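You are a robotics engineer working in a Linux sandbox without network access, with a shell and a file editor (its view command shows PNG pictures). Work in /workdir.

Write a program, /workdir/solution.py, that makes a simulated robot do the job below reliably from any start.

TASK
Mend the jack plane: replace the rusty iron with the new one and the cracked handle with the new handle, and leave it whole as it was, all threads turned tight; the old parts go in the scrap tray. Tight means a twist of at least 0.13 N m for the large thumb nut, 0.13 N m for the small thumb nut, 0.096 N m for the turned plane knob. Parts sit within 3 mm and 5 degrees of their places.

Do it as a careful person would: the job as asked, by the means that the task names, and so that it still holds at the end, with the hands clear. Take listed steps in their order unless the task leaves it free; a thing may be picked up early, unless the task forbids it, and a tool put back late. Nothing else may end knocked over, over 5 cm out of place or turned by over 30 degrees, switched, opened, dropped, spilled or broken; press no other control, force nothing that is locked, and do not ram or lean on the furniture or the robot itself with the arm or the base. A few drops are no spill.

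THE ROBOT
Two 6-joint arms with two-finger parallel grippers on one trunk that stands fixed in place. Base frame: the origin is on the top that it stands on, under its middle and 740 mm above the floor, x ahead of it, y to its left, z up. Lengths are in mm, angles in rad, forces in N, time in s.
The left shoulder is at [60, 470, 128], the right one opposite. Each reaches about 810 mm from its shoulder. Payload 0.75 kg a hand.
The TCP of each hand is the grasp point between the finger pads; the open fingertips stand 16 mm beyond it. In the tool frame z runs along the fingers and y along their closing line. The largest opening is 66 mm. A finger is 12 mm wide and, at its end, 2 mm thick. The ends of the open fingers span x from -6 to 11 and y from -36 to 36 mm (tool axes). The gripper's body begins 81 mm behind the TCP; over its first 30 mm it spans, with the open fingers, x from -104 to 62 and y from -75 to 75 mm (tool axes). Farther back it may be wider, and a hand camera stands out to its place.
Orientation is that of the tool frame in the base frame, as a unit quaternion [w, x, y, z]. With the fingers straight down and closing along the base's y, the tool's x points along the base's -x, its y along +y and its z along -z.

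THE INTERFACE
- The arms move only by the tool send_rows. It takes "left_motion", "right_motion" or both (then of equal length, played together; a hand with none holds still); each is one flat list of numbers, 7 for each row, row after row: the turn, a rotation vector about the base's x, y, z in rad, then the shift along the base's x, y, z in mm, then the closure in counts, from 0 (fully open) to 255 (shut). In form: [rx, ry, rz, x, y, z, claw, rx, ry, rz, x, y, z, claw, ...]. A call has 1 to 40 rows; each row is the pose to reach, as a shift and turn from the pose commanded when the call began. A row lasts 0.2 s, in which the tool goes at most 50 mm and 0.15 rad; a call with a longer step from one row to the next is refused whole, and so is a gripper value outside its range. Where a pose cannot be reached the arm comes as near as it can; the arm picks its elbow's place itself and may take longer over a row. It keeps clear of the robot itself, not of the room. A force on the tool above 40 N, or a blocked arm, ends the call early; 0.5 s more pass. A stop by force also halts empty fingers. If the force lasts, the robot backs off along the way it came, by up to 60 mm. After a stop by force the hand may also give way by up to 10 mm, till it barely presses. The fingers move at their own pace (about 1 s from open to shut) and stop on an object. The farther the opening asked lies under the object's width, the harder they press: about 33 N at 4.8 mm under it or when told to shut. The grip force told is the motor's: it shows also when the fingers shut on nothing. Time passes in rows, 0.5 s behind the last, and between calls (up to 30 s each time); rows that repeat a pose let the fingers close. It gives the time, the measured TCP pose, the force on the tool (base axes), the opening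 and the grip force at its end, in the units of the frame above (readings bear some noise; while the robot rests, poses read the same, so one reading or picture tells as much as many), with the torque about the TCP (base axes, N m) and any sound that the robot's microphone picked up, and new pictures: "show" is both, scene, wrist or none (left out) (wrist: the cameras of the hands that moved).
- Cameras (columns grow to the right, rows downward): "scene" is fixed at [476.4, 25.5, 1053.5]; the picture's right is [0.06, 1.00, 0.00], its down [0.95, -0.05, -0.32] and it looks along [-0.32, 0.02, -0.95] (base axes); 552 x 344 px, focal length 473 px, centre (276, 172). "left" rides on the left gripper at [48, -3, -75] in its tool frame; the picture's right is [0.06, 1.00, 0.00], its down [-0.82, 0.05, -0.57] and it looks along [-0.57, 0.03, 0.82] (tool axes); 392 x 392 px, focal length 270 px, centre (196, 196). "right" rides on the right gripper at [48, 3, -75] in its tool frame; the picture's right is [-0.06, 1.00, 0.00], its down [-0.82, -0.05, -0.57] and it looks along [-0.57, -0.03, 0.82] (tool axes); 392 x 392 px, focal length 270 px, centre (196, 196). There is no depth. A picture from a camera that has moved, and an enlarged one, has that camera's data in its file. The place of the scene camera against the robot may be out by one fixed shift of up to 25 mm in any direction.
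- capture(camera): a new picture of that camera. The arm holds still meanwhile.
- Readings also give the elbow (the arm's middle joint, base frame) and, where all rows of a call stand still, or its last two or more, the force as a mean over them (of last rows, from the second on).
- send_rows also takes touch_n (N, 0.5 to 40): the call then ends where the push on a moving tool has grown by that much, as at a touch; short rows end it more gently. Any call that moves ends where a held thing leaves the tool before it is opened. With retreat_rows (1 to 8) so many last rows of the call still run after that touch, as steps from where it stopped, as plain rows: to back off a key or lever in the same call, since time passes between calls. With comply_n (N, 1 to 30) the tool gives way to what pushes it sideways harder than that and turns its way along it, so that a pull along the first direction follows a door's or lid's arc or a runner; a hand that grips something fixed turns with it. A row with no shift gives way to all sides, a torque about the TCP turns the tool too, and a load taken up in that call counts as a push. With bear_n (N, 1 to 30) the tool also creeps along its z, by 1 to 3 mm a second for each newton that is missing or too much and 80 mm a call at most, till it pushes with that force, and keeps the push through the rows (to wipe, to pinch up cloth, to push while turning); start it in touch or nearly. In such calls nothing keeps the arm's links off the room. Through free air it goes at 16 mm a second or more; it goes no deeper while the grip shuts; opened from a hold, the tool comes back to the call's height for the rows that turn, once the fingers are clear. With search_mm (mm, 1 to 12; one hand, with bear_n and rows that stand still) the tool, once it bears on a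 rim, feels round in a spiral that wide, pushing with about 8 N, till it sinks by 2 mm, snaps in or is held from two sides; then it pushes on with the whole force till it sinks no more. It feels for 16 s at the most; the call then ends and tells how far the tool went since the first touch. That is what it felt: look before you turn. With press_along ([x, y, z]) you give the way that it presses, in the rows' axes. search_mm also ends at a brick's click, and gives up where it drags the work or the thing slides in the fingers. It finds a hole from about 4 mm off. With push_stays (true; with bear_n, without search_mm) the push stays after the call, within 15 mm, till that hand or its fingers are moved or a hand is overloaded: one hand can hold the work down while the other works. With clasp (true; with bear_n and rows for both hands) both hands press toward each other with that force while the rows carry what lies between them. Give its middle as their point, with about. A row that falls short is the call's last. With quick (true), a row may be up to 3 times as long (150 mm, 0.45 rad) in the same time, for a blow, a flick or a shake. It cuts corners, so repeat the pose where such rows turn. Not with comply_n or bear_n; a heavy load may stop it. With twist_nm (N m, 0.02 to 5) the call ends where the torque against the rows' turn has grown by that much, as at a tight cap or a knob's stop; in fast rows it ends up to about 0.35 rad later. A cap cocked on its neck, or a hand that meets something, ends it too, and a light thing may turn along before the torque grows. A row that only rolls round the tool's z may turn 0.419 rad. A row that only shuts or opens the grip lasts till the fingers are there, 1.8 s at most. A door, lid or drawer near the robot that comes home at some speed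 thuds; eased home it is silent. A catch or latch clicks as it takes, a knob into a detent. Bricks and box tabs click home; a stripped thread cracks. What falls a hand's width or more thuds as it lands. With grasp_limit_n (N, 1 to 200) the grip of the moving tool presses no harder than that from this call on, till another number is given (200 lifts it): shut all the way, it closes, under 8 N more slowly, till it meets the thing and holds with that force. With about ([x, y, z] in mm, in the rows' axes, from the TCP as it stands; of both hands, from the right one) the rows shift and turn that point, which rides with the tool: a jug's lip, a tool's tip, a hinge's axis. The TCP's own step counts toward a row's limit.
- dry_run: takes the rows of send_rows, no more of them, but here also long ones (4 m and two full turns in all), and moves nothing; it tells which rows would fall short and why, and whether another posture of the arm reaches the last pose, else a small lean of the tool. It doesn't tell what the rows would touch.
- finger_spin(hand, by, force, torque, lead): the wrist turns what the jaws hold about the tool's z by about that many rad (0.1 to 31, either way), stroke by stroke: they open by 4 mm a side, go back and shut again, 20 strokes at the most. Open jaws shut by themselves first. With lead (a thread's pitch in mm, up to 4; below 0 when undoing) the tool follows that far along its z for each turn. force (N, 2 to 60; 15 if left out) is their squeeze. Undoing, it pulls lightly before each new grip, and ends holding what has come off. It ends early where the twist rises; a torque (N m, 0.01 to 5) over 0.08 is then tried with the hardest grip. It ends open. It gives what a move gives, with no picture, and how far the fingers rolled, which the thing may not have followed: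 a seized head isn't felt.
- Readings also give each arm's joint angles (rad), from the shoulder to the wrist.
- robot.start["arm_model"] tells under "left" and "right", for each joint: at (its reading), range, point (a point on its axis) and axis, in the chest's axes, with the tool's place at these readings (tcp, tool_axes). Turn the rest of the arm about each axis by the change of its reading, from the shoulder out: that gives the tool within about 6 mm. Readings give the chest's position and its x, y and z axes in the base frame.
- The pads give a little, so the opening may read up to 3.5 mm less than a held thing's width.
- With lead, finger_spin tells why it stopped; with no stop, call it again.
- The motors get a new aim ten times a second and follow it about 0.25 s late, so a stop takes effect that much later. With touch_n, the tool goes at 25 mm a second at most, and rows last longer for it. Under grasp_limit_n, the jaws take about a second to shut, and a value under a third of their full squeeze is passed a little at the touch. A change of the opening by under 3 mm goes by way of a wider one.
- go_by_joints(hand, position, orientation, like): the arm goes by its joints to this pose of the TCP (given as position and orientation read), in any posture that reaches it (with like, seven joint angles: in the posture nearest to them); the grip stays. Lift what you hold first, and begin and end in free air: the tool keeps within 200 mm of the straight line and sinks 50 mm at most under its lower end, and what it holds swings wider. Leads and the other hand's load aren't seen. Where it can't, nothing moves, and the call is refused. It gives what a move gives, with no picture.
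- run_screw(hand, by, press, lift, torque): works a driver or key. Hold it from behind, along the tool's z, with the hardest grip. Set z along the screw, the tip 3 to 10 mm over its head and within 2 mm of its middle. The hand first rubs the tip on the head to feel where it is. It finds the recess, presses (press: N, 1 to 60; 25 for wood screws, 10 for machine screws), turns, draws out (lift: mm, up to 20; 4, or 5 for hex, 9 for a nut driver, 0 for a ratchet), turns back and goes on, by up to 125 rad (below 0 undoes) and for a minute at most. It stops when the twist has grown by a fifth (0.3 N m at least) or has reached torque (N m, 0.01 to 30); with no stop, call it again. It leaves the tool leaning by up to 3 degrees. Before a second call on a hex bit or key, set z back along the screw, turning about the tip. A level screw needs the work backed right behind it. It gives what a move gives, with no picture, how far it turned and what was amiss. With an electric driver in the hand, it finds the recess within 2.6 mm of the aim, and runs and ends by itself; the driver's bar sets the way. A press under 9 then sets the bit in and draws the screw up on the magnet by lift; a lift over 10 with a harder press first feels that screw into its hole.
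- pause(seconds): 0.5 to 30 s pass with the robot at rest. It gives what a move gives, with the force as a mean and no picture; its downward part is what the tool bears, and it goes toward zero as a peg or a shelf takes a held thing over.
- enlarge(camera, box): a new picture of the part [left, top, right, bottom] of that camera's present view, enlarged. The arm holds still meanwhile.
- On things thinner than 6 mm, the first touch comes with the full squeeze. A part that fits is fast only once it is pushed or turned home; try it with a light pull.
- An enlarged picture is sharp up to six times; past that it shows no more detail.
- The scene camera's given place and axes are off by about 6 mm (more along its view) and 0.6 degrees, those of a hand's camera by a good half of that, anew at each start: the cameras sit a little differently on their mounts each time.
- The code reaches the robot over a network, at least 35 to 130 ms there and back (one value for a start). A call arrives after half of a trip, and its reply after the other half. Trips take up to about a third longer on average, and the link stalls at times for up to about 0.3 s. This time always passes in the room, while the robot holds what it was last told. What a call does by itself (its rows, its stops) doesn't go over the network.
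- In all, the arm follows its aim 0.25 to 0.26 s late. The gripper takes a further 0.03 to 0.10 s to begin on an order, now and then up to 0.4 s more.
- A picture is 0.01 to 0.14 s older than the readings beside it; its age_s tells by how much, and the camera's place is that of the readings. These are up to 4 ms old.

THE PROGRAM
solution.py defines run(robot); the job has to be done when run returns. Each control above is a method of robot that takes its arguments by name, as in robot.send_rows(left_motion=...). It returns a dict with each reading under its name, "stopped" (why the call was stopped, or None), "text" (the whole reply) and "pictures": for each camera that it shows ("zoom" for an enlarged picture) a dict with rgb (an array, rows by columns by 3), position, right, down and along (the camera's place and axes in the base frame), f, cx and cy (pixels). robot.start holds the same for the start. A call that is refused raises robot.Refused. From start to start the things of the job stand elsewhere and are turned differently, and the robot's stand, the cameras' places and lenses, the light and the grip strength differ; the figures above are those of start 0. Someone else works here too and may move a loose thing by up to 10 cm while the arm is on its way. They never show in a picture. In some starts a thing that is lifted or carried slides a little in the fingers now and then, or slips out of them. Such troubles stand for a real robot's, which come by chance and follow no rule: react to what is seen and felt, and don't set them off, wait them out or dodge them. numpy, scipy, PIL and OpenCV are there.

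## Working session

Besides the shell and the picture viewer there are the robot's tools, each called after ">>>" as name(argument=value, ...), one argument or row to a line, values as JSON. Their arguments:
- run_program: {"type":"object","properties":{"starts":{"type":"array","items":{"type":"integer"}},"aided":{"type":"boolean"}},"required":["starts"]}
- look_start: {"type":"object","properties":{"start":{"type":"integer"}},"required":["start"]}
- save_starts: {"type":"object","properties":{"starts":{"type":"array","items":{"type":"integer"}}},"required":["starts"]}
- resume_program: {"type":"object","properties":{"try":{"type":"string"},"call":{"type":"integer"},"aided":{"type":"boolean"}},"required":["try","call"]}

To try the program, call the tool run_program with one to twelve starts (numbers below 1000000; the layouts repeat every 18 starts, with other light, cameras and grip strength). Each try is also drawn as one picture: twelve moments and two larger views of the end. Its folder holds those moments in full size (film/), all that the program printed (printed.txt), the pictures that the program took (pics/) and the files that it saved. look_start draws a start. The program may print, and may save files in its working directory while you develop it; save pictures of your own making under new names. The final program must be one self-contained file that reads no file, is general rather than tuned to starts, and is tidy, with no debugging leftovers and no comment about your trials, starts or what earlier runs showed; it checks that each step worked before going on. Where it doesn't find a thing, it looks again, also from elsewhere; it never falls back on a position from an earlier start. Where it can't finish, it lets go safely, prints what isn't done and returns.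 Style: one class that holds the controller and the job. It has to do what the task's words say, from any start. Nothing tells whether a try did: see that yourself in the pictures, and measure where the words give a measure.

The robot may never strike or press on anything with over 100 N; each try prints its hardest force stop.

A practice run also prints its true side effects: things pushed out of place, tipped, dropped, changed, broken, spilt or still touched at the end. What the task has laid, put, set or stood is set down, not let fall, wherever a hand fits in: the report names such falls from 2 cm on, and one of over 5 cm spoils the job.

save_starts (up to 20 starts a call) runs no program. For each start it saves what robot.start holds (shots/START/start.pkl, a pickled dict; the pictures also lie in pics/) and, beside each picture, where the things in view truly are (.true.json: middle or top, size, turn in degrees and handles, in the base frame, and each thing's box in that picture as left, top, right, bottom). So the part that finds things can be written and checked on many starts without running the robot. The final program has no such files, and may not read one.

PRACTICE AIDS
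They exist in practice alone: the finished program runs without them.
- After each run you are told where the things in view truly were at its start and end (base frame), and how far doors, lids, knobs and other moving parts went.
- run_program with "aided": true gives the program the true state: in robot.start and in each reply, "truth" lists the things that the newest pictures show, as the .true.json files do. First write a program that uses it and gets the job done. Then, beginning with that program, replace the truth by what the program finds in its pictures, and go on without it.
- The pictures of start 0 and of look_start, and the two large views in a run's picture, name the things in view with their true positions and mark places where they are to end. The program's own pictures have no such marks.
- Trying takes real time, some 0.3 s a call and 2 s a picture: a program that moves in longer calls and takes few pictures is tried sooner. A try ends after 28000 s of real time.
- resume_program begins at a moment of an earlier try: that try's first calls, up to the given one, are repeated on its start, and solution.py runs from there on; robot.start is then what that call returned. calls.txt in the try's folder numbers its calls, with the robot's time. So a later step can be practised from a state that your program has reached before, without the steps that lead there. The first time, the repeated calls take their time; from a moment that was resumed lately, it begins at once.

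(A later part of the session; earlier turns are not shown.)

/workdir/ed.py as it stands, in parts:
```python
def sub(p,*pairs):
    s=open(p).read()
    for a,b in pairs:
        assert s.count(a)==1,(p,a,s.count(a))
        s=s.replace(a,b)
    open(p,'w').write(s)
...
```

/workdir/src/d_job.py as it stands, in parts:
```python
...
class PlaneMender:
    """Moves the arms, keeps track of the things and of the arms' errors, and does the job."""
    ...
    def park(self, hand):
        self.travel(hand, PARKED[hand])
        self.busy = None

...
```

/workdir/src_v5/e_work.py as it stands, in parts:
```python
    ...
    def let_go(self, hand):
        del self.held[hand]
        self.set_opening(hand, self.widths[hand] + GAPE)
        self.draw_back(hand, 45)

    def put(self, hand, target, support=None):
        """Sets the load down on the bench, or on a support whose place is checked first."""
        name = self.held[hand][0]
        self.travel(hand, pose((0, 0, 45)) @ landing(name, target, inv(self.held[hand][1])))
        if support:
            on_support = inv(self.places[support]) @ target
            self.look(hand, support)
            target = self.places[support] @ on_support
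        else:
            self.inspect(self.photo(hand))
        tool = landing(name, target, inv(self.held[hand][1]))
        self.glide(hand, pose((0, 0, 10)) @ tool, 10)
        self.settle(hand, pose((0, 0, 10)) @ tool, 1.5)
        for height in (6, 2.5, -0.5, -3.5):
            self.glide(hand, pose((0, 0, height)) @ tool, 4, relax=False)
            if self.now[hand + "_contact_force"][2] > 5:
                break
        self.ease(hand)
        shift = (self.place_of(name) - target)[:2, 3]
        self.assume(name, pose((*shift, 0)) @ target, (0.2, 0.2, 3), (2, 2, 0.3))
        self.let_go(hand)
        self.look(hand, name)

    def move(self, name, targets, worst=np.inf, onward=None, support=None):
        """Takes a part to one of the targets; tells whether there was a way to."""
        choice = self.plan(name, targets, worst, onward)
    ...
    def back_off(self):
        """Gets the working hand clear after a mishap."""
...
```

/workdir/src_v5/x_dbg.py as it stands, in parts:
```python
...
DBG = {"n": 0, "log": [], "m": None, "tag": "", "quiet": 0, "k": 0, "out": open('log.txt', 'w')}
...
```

```bash
cd /workdir; grep -m1 -A9 '!!!! Mishap' runs/049_start249/log.txt | cut -c1-160; sed -n '2185,2188p' runs/049_start249/solution.py | cut -c1-140; tail -22 runs/049_start249/log.txt | cut -c1-200; sed -n 383,450p src/e_work.py; grep -n "def park" -A12 src/d_job.py; grep -n "def set_opening" -A14 src/d_job.py;  grep -n "def send" -A32 src/d_job.py; grep -n "def travel" -A22 src/d_job.py
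```

```text
!!!! Mishap: 'left'.
   "", line 2037, in attempt
   "", line 1939, in set_aside
   "", line 1873, in unscrew
   "", line 1857, in tug
   "", line 1857, in <genexpr>
   "", line 2186, in pull

---- recover large nut set()
[184-185 t509] travel left at [ 67.  96. 296.] miss [-0.  -0.1  0.1] [-0.1 -0.8 -0.8] F [-0.7, 0.6, -1.0] w 65.7
def pull(m, hand, goal, **o):
    r = _pull(m, hand, goal, **o); name = m.held[hand][0]
    if name in ('cap', 'rusty iron', 'cracked handle') and (name, 'lift') not in DBG.get('drops', []) and m.on_bolt(name) and m.height(name)
        _drop(m, hand, 'lift')
[367-368 t933] glide left at [129.  99. 102.] miss [ 0.1  0.1 -0. ] [-0.3  0.6 -1.5] F [-0.2, 0.5, -0.4] w 42.7
[368-368 t933] settle left at [129.  99. 102.] miss [ 0.1  0.1 -0. ] [-0.3  0.6 -1.5] F [-0.2, 0.5, -0.4] w 42.7
   fit o106 confirm plane share 0.90 step [ 0.  0. -0.] [-0.2  0.3 -0.3]
[368-369 t934] look left plane jack plan [136, 115, 54] 76 0 | large thu [132, 99, 55] -86 0
[369-370 t936] glide left at [128.  99.  67.] miss [ 0.3  0.2 -0.1] [-1.1  0.6 -2.2] F [0.2, -1.7, 0.6] w 42.7
   fit o107 confirm plane share 0.85 step [-0.1  0.  -0.1] [-0.2 -0.   0.1]
[370-371 t937] look left plane jack plan [136, 115, 54] 76 0 | large thu [132, 99, 55] -86 0
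[371-372 t938] settle left at [128.  99.  67.] miss [ 0.  -0.2  0. ] [-0.3  0.3 -0.4] F [0.0, 0.5, -0.1] w 42.7
[372-373 t939] close left large nut w 28.4 G 31.8
[373-374 t941] glide left at [129.  99.  75.] miss [-1.   0.1  0.1] [-0.  -3.2  6.5] F [-0.7, 2.0, -13.4] w 28.4
!!!! Mishap: 'left'.
   "", line 2037, in attempt
   "", line 1939, in set_aside
   "", line 1873, in unscrew
   "", line 1857, in tug
   "", line 1857, in <genexpr>
   "", line 2186, in pull

==== 4 unload None call 374 t 941.2 real 07:40:48
==== 5 withdraw None call 374 t 941.2 real 07:40:48
[374-376 t952] travel left at [310. 430. 316.] miss [-0.3 -2.5 -0.2] [-3.7 -1.4 12.7] F [1.6, 0.2, -17.1] w 28.0
!!!! Not done: set aside large nut, set aside cap, scrap rusty iron, fit new iron, fit cap, screw on large nut, set aside small nut, scrap cracked handle, fit new handle, screw on small nut, screw on 
        """The tool's pose on a seated nut or knob, so high over the usual grip, with the last joint at that angle."""
        seat, grip = self.places["plane"] @ PARTS[name]["seat"], pose((0, 0, height)) @ PARTS[name]["grips"][0][0]
        for yaw in (0, 180):
            joints = self.solve(hand, seat @ grip @ pose(yaw=yaw))
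            if joints is not None:
                return grip @ pose(yaw=yaw + np.degrees(joints[5] - angle))
        raise RuntimeError(f"the {hand} arm cannot reach the {name}")

    def regrip(self, hand, name, angle, force=200):
        """Opens, turns the wrist back to that angle, centres the fingers anew and shuts them."""
        self.set_opening(hand, PARTS[name]["width"] + GAPE)
        if self.adrift[hand]:
            self.anchor(hand)
        self.roll(hand, angle)
        self.look(hand, "plane")
        grip = self.round_grip(hand, name, self.joints(hand)[5], self.slack(name))
        self.settle(hand, self.place_of(name) @ grip, 0.7)
        self.close(hand, name, PARTS[name]["width"], force)

    def tug(self, hand):
        """Pulls a nut lightly upward; tells whether it came free, and else goes back."""
        tool, aim = self.tool(hand), self.aims[hand]
        if all(self.pull(hand, pose((0, 0, height)) @ tool, relax=False) for height in (7, 15)):
            return True
        self.send(hand, [(self.aims[hand] + aim) / 2, aim, aim])
        return False

    def unscrew(self, name):
        """Runs a nut off its bolt and lifts it; one that is at the thread's end already is tried with a pull first."""
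        hand, low, high = self.wrist_for(name)
        self.approach(hand, name, self.round_grip(hand, name, low, self.slack(name)))
        self.close(hand, name, PARTS[name]["width"])
        self.turns[name] = self.slack(name) / PITCH
        for stroke in range(int(2 * TURNS * 2 * np.pi / (high - low))):
            if stroke or self.turns[name] < TURNS - 0.5:
                self.roll(hand, high)
                self.turns[name] += (high - low) / (2 * np.pi)
            grip = inv(self.tool(hand)) @ pose((0, 0, self.slack(name))) @ self.place_of(name)
            if self.turns[name] > TURNS - 0.5 and self.tug(hand):
                self.take(hand, name, self.tool(hand) @ grip)
                self.rise(hand, 12)
                self.look(hand, "plane")
                return
            self.regrip(hand, name, low)
        raise RuntimeError(f"the {name} does not come off")

    def start_nut(self, name):
        """Sets a nut on its bolt and turns it till the thread has it; gives the hand and the range of its wrist."""
        entry, seat = PARTS[name]["entry"], PARTS[name]["seat"]
        self.fetch(name, [self.places["plane"] @ seat @ pose(yaw=yaw) for yaw in range(0, 360, 45)])
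        hand, low, high = self.wrist_for(name)
        self.travel(hand, self.places["plane"] @ seat @ self.round_grip(hand, name, low, entry + 25))
        for angle in ((low + high) / 2, high):
            self.look(hand, "plane")
            self.roll(hand, angle)
        self.look(hand, "plane")
        for attempt in range(9):
            self.thread(hand, name, entry - TURNS * PITCH + 4, attempt, relax=False)
            self.roll(hand, low, 0.3)
            self.ease(hand)
            if not self.tug(hand):
                del self.held[hand]
                self.fitted.add(name)
                self.turns[name] = TURNS - (high - low) / (2 * np.pi)
                return hand, low, high
            self.roll(hand, high)
        raise RuntimeError(f"the thread does not take the {name}")

248:    def park(self, hand):
249-        self.travel(hand, PARKED[hand])
250-        self.busy = None
251-
252-    def roll(self, hand, angle, rate=0.36, **options):
253-        """Turns only the last joint to that angle; tells whether it got there without the twist asked for."""
254-        turn = np.r_[0, 0, 0, 0, 0, angle - self.aims[hand][5]]
255-        aims = list(np.linspace(self.aims[hand], self.aims[hand] + turn, 2 + int(abs(turn[5]) / rate))[1:])
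256-        return self.send(hand, aims + aims[-1:] * 2, **options)
257-
258-    # ----------------------------------------------------------------------- seeing
259-    def photo(self, hand):
260-        """A picture from a hand's camera, with the state of that arm."""
167:    def set_opening(self, hand, width, **options):
168-        self.claws[hand] = float(np.clip(255 * (1 - width / OPEN), 0, 255))
169-        self.send(hand, [self.aims[hand]], **options)
170-
171-    # ----------------------------------------------------------------------- keeping clear
172-    def obstacles(self, without=()):
173-        names = (*self.places, *(self.fitted if "plane" in self.places else ()))
174-        return np.concatenate([moved(self.place_of(name), SKINS[name]["points"])
175-                               for name in names if name not in without])
176-
177-    def clearance(self, tool, opening, points, load=None):
178-        """The room that the hand and its load have among the points and over the bench."""
179-        points = moved(inv(tool), points[norm(points - tool[:3, 3] + 70 * tool[:3, 2], axis=1) < 240])
180-        fingers, body = hand_gaps(points, opening)
181-        corners = moved(tool, HAND_CORNERS)
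89:    def send(self, hand, aims, **options):
90-        """Sends aims for the joints as rows of the tool; tells whether they ran on without the twist asked for."""
91-        for batch in (aims[k:k + 40] for k in range(0, len(aims), 40)):
92-            origin = forward(self.arms[hand], self.aims[hand])[0]
93-            rows = [np.r_[gap(origin, forward(self.arms[hand], aim)[0]), self.claws[hand]] for aim in batch]
94-            self.now = self.robot.send_rows(**{hand + "_motion": np.ravel(rows).tolist()}, **options)
95-            self.aims[hand] = batch[-1]
96-            stop = self.now["stopped"] or "out of reach" in self.now["text"] and "fell short of its way"
97-            if stop:
98-                self.aims[hand], self.adrift[hand] = self.joints(hand), True
99-                if "twist_nm" in options and "torque grew" in stop:
100-                    return False
101-                raise RuntimeError(f"the {hand} arm {stop}")
102-        return True
103-
104-    def play(self, hand, path, pace=40.0, relax=True, **options):
105-        """Takes the joints through the path, each led by as much as its friction needs, and then eases the lead."""
106-        last, aims = self.joints(hand), [self.aims[hand]]
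107-        for joints in path:
108-            down, up = self.edges(hand, joints)
109-            moving = abs(joints - last) > STILL
110-            aim = np.where(moving, np.where(joints > last, up, down), aims[-1])
111-            last = np.where(moving, joints, last)
112-            sweep = forward(self.arms[hand], (aim + aims[-1]) / 2)[1] @ (aim - aims[-1])
113-            count = int(np.ceil(max(norm(sweep[3:]) / pace, norm(sweep[:3]) * 340 / pace, 0.5)))
114-            aims.extend(np.linspace(aims[-1], aim, count + 1)[1:])
115-        aims += aims[-1:] * 2 + [self.edges(hand, last).mean(axis=0) if relax else aims[-1]]
116-        self.send(hand, aims[1:], **options)
117-
118-    def line(self, hand, start, goal, spacing):
119-        """The joint angles along the straight way from the start angles to the goal, or None."""
120-        origin = self.tool(hand, start)
121-        way, path = gap(origin, goal), [start]
238:    def travel(self, hand, goal):
239-        """Brings the tool to the goal, after the other hand has made room."""
240-        if self.busy not in (None, hand):
241-            self.park(self.busy)
242-        self.busy, path = hand, self.route(hand, goal)
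243-        if path is None:
244-            raise RuntimeError(f"the {hand} arm has no clear way")
245-        self.leads[hand] *= 0.8
246-        self.play(hand, path, 30 if hand in self.held else 40)
247-
248-    def park(self, hand):
249-        self.travel(hand, PARKED[hand])
250-        self.busy = None
251-
252-    def roll(self, hand, angle, rate=0.36, **options):
253-        """Turns only the last joint to that angle; tells whether it got there without the twist asked for."""
254-        turn = np.r_[0, 0, 0, 0, 0, angle - self.aims[hand][5]]
255-        aims = list(np.linspace(self.aims[hand], self.aims[hand] + turn, 2 + int(abs(turn[5]) / rate))[1:])
256-        return self.send(hand, aims + aims[-1:] * 2, **options)
257-
258-    # ----------------------------------------------------------------------- seeing
259-    def photo(self, hand):
260-        """A picture from a hand's camera, with the state of that arm."""
```

```bash
cd /workdir && python3 - <<'EOF'
from ed import *
sub(E, ('''            self.let_go(hand)
        if self.busy:
            self.park(self.busy)
''', '''            self.let_go(hand)
        if self.busy:
            self.back_off()
            self.park(self.busy)
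'''))
sub('src/x_bolt.py', ("name = m.held[hand][0]\n    if name in ('cap'", "name = m.held.get(hand, [None])[0]\n    if name in ('cap'"))
EOF
cat > src/x_quit.py <<'EOF'


def _mode(m):
    return int(round([t for t in m.robot.start['truth'] if t['name'] == 'jack plane'][0]['centre'][1]))
def _fail(name, when):
    f = getattr(PlaneMender, name)
    def g(m, *a, **k):
        r = f(m, *a, **k)
        if not DBG.get('over') and when(m, *a): DBG['fired'] = 1; raise RuntimeError(f"INJECTED lasting failure after {name}")
        return r
    g.__name__ = name; setattr(PlaneMender, name, g)
_fail('close', lambda m, hand, name, *a: _mode(m) == 92 and name == 'large nut')                 # shut on the seated nut
_fail('pull', lambda m, hand, *a: _mode(m) == -17 and hand not in m.held)                        # pulling at the attached nut
_fail('pull', lambda m, hand, *a: _mode(m) == 83 and m.held.get(hand, [0])[0] == 'cap')          # cap in hand, on its bolt
_fail('thread', lambda m, hand, name, *a: _mode(m) == 36 and name == 'new iron')                 # new iron in hand at the bolt's tip
_att = PlaneMender.attempt
def attempt(m, step, name):
    if DBG.get('fired') and step.__name__ == 'unload': DBG['over'] = 1
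    return _att(m, step, name)
PlaneMender.attempt = attempt
EOF
./build.sh src/x_dbg.py src/x_quit.py
```

```text
2192 solution.py
```

>>> run_program(
  starts=[246,247,248,249],
  aided=true,
)

```text
start 246: the program ran to its end; ended at 922 s after 355 calls; force stops 0; side effects: none; picture: runs/050_start246/film.png
truly, at the start (base frame, mm): jack plane middle [114.0, -17.0, 54.0], turned 82.0 degrees; new iron middle [115.0, 311.0, 14.0], turned 84.0 degrees; lever cap middle [111.0, -40.0, 26.0], turned 82.0 degrees; new handle middle [-5.0, 156.0, 47.0], turned -178.0 degrees; turned plane knob middle [97.0, -136.0, 32.0], turned 82.0 degrees; large thumb nut middle [112.0, -33.0, 50.0], turned 82.0 degrees; small thumb nut middle [128.0, 80.0, 107.0], turned 82.0 degrees; rusty iron middle [112.0, -34.0, 16.0], turned 82.0 degrees; cracked handle middle [128.0, 80.0, 53.0], turned 82.0 degrees; scrap top [160.0, -280.0, 4.0], turned 90.0 degrees; scrap tray middle [160.0, -280.0, 14.0], turned 90.0 degrees; iron rest middle [85.0, 314.0, 6.0], turned 84.0 degrees
truly, at the end (base frame, mm): jack plane middle [108.0, -43.0, 54.0], turned 79.0 degrees; new iron middle [115.0, 311.0, 14.0], turned 84.0 degrees; lever cap middle [104.0, -66.0, 26.0], turned 79.0 degrees; new handle middle [-5.0, 156.0, 47.0], turned -178.0 degrees; turned plane knob middle [86.0, -161.0, 32.0], turned 79.0 degrees; large thumb nut middle [105.0, -59.0, 55.0], turned -99.0 degrees; small thumb nut middle [127.0, 53.0, 107.0], turned 79.0 degrees; rusty iron middle [105.0, -60.0, 16.0], turned 79.0 degrees; cracked handle middle [127.0, 53.0, 53.0], turned 79.0 degrees; scrap top [160.0, -281.0, 4.0], turned 90.0 degrees; scrap tray middle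 [160.0, -281.0, 14.0], turned 90.0 degrees; iron rest middle [85.0, 314.0, 6.0], turned 84.0 degrees
[134] Mishap: INJECTED lasting failure after pull.
[158] Mishap: INJECTED lasting failure after pull.
[201] Mishap: INJECTED lasting failure after pull.
[237] Mishap: INJECTED lasting failure after pull.
[275] Mishap: INJECTED lasting failure after pull.
[315] Mishap: INJECTED lasting failure after pull.
[351] Mishap: INJECTED lasting failure after pull.
[355] Not done: set aside large nut, set aside cap, scrap rusty iron, fit new iron, fit cap, screw on large nut, set aside small nut, scrap cracked handle, fit new handle, screw on small nut, screw on knob, screw on large nut.

start 247: the program ran to its end; ended at 480 s after 188 calls; force stops 0; side effects: none; picture: runs/050_start247/film.png
truly, at the start (base frame, mm): jack plane middle [164.0, 83.0, 54.0], turned 107.0 degrees; new iron middle [301.0, 309.0, 14.0], turned 82.0 degrees; lever cap middle [170.0, 61.0, 26.0], turned 107.0 degrees; new handle middle [127.0, 333.0, 47.0], turned -109.0 degrees; turned plane knob middle [198.0, -32.0, 32.0], turned 107.0 degrees; large thumb nut middle [168.0, 67.0, 50.0], turned 107.0 degrees; small thumb nut middle [135.0, 177.0, 107.0], turned 107.0 degrees; rusty iron middle [168.0, 67.0, 16.0], turned 107.0 degrees; cracked handle middle [135.0, 177.0, 53.0], turned 107.0 degrees; scrap top [210.0, -230.0, 4.0], turned 90.0 degrees; iron rest middle [272.0, 313.0, 6.0], turned 82.0 degrees; scrap tray middle [210.0, -230.0, 14.0], turned 90.0 degrees
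truly, at the end (base frame, mm): jack plane middle [163.0, 85.0, 54.0], turned 107.0 degrees; new iron middle [301.0, 309.0, 14.0], turned 82.0 degrees; lever cap middle [178.0, 34.0, 30.0], turned 107.0 degrees; new handle middle [127.0, 333.0, 47.0], turned -109.0 degrees; turned plane knob middle [197.0, -30.0, 32.0], turned 107.0 degrees; large thumb nut middle [257.0, 77.0, 7.0], turned 122.0 degrees; small thumb nut middle [135.0, 179.0, 107.0], turned 107.0 degrees; rusty iron middle [168.0, 69.0, 16.0], turned 107.0 degrees; cracked handle middle [135.0, 179.0, 53.0], turned 107.0 degrees; scrap top [210.0, -230.0, 4.0], turned 90.0 degrees; iron rest middle [272.0, 313.0, 6.0], turned 82.0 degrees; scrap tray middle [210.0, -230.0, 14.0], turned 90.0 degrees
[161] Mishap: INJECTED lasting failure after pull.
[162] Mishap: INJECTED lasting failure after pull.
[163] Mishap: INJECTED lasting failure after pull.
[164] Mishap: INJECTED lasting failure after pull.
[165] Mishap: INJECTED lasting failure after pull.
[166] Mishap: INJECTED lasting failure after pull.
[167] Mishap: INJECTED lasting failure after pull.
[188] Not done: set aside cap, scrap rusty iron, fit new iron, fit cap, screw on large nut, set aside small nut, scrap cracked handle, fit new handle, screw on small nut, screw on knob, screw on large nut.

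start 248: the program ran to its end; ended at 2082 s after 629 calls; force stops 0; side effects: none; picture: runs/050_start248/film.png
truly, at the start (base frame, mm): jack plane middle [109.0, 36.0, 54.0], turned 99.0 degrees; new iron middle [103.0, 286.0, 14.0], turned 112.0 degrees; lever cap middle [113.0, 14.0, 26.0], turned 99.0 degrees; new handle middle [240.0, 95.0, 47.0], turned 114.0 degrees; turned plane knob middle [128.0, -82.0, 32.0], turned 99.0 degrees; large thumb nut middle [112.0, 20.0, 50.0], turned 99.0 degrees; small thumb nut middle [94.0, 133.0, 107.0], turned 99.0 degrees; rusty iron middle [112.0, 20.0, 16.0], turned 99.0 degrees; cracked handle middle [94.0, 133.0, 53.0], turned 99.0 degrees; scrap top [160.0, -230.0, 4.0], turned 90.0 degrees; scrap tray middle [160.0, -230.0, 14.0], turned 90.0 degrees; iron rest middle [76.0, 274.0, 6.0], turned 112.0 degrees
truly, at the end (base frame, mm): jack plane middle [110.0, 35.0, 54.0], turned 99.0 degrees; new iron middle [103.0, 286.0, 14.0], turned 112.0 degrees; lever cap middle [231.0, 205.0, 9.0], turned 179.0 degrees; new handle middle [240.0, 95.0, 47.0], turned 114.0 degrees; turned plane knob middle [129.0, -84.0, 32.0], turned 99.0 degrees; large thumb nut middle [206.0, 7.0, 7.0], turned 45.0 degrees; small thumb nut middle [94.0, 132.0, 107.0], turned 99.0 degrees; rusty iron middle [264.0, -412.0, 2.0], turned 87.0 degrees; cracked handle middle [94.0, 132.0, 53.0], turned 99.0 degrees; scrap top [160.0, -230.0, 4.0], turned 90.0 degrees; scrap tray middle [160.0, -230.0, 14.0], turned 90.0 degrees; iron rest middle [76.0, 274.0, 6.0], turned 112.0 degrees
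[212] Mishap: the tray is not where it was.
[251] Mishap: the tray is not to be found.
[324] Mishap: the tray is not to be found.
[396] Mishap: the tray is not to be found.
[464] Mishap: the tray is not to be found.
[538] Mishap: the tray is not to be found.
[613] Mishap: the tray is not to be found.
[629] Not done: scrap rusty iron, fit new iron, fit cap, screw on large nut, set aside small nut, scrap cracked handle, fit new handle, screw on small nut, screw on knob, screw on large nut.

start 249: the program ran to its end; ended at 882 s after 351 calls; force stops 0; side effects: none; picture: runs/050_start249/film.png
truly, at the start (base frame, mm): jack plane middle [139.0, 92.0, 54.0], turned 78.0 degrees; new iron middle [262.0, 335.0, 14.0], turned 89.0 degrees; lever cap middle [135.0, 70.0, 26.0], turned 78.0 degrees; new handle middle [91.0, 114.0, 30.0], turned 141.0 degrees; turned plane knob middle [115.0, -26.0, 32.0], turned 78.0 degrees; large thumb nut middle [136.0, 76.0, 50.0], turned 78.0 degrees; small thumb nut middle [159.0, 188.0, 107.0], turned 78.0 degrees; rusty iron middle [136.0, 75.0, 16.0], turned 78.0 degrees; cracked handle middle [159.0, 188.0, 53.0], turned 78.0 degrees; scrap top [160.0, -230.0, 4.0], turned 90.0 degrees; iron rest middle [232.0, 336.0, 6.0], turned 89.0 degrees; scrap tray middle [160.0, -230.0, 14.0], turned 90.0 degrees
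truly, at the end (base frame, mm): jack plane middle [140.0, 92.0, 54.0], turned 78.0 degrees; new iron middle [262.0, 335.0, 14.0], turned 89.0 degrees; lever cap middle [135.0, 70.0, 26.0], turned 78.0 degrees; new handle middle [24.0, 178.0, 47.0], turned 45.0 degrees; turned plane knob middle [115.0, -26.0, 32.0], turned 78.0 degrees; large thumb nut middle [136.0, 76.0, 50.0], turned 78.0 degrees; small thumb nut middle [159.0, 188.0, 107.0], turned 78.0 degrees; rusty iron middle [136.0, 75.0, 16.0], turned 78.0 degrees; cracked handle middle [159.0, 188.0, 53.0], turned 78.0 degrees; scrap top [160.0, -230.0, 4.0], turned 90.0 degrees; iron rest middle [232.0, 336.0, 6.0], turned 89.0 degrees; scrap tray middle [160.0, -230.0, 14.0], turned 90.0 degrees
[143] Mishap: INJECTED lasting failure after close.
[170] Mishap: INJECTED lasting failure after close.
[203] Mishap: INJECTED lasting failure after close.
[236] Mishap: INJECTED lasting failure after close.
[274] Mishap: INJECTED lasting failure after close.
[305] Mishap: INJECTED lasting failure after close.
[347] Mishap: INJECTED lasting failure after close.
[351] Not done: set aside large nut, set aside cap, scrap rusty iron, fit new iron, fit cap, screw on large nut, set aside small nut, scrap cracked handle, fit new handle, screw on small nut, screw on knob, screw on large nut.
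```

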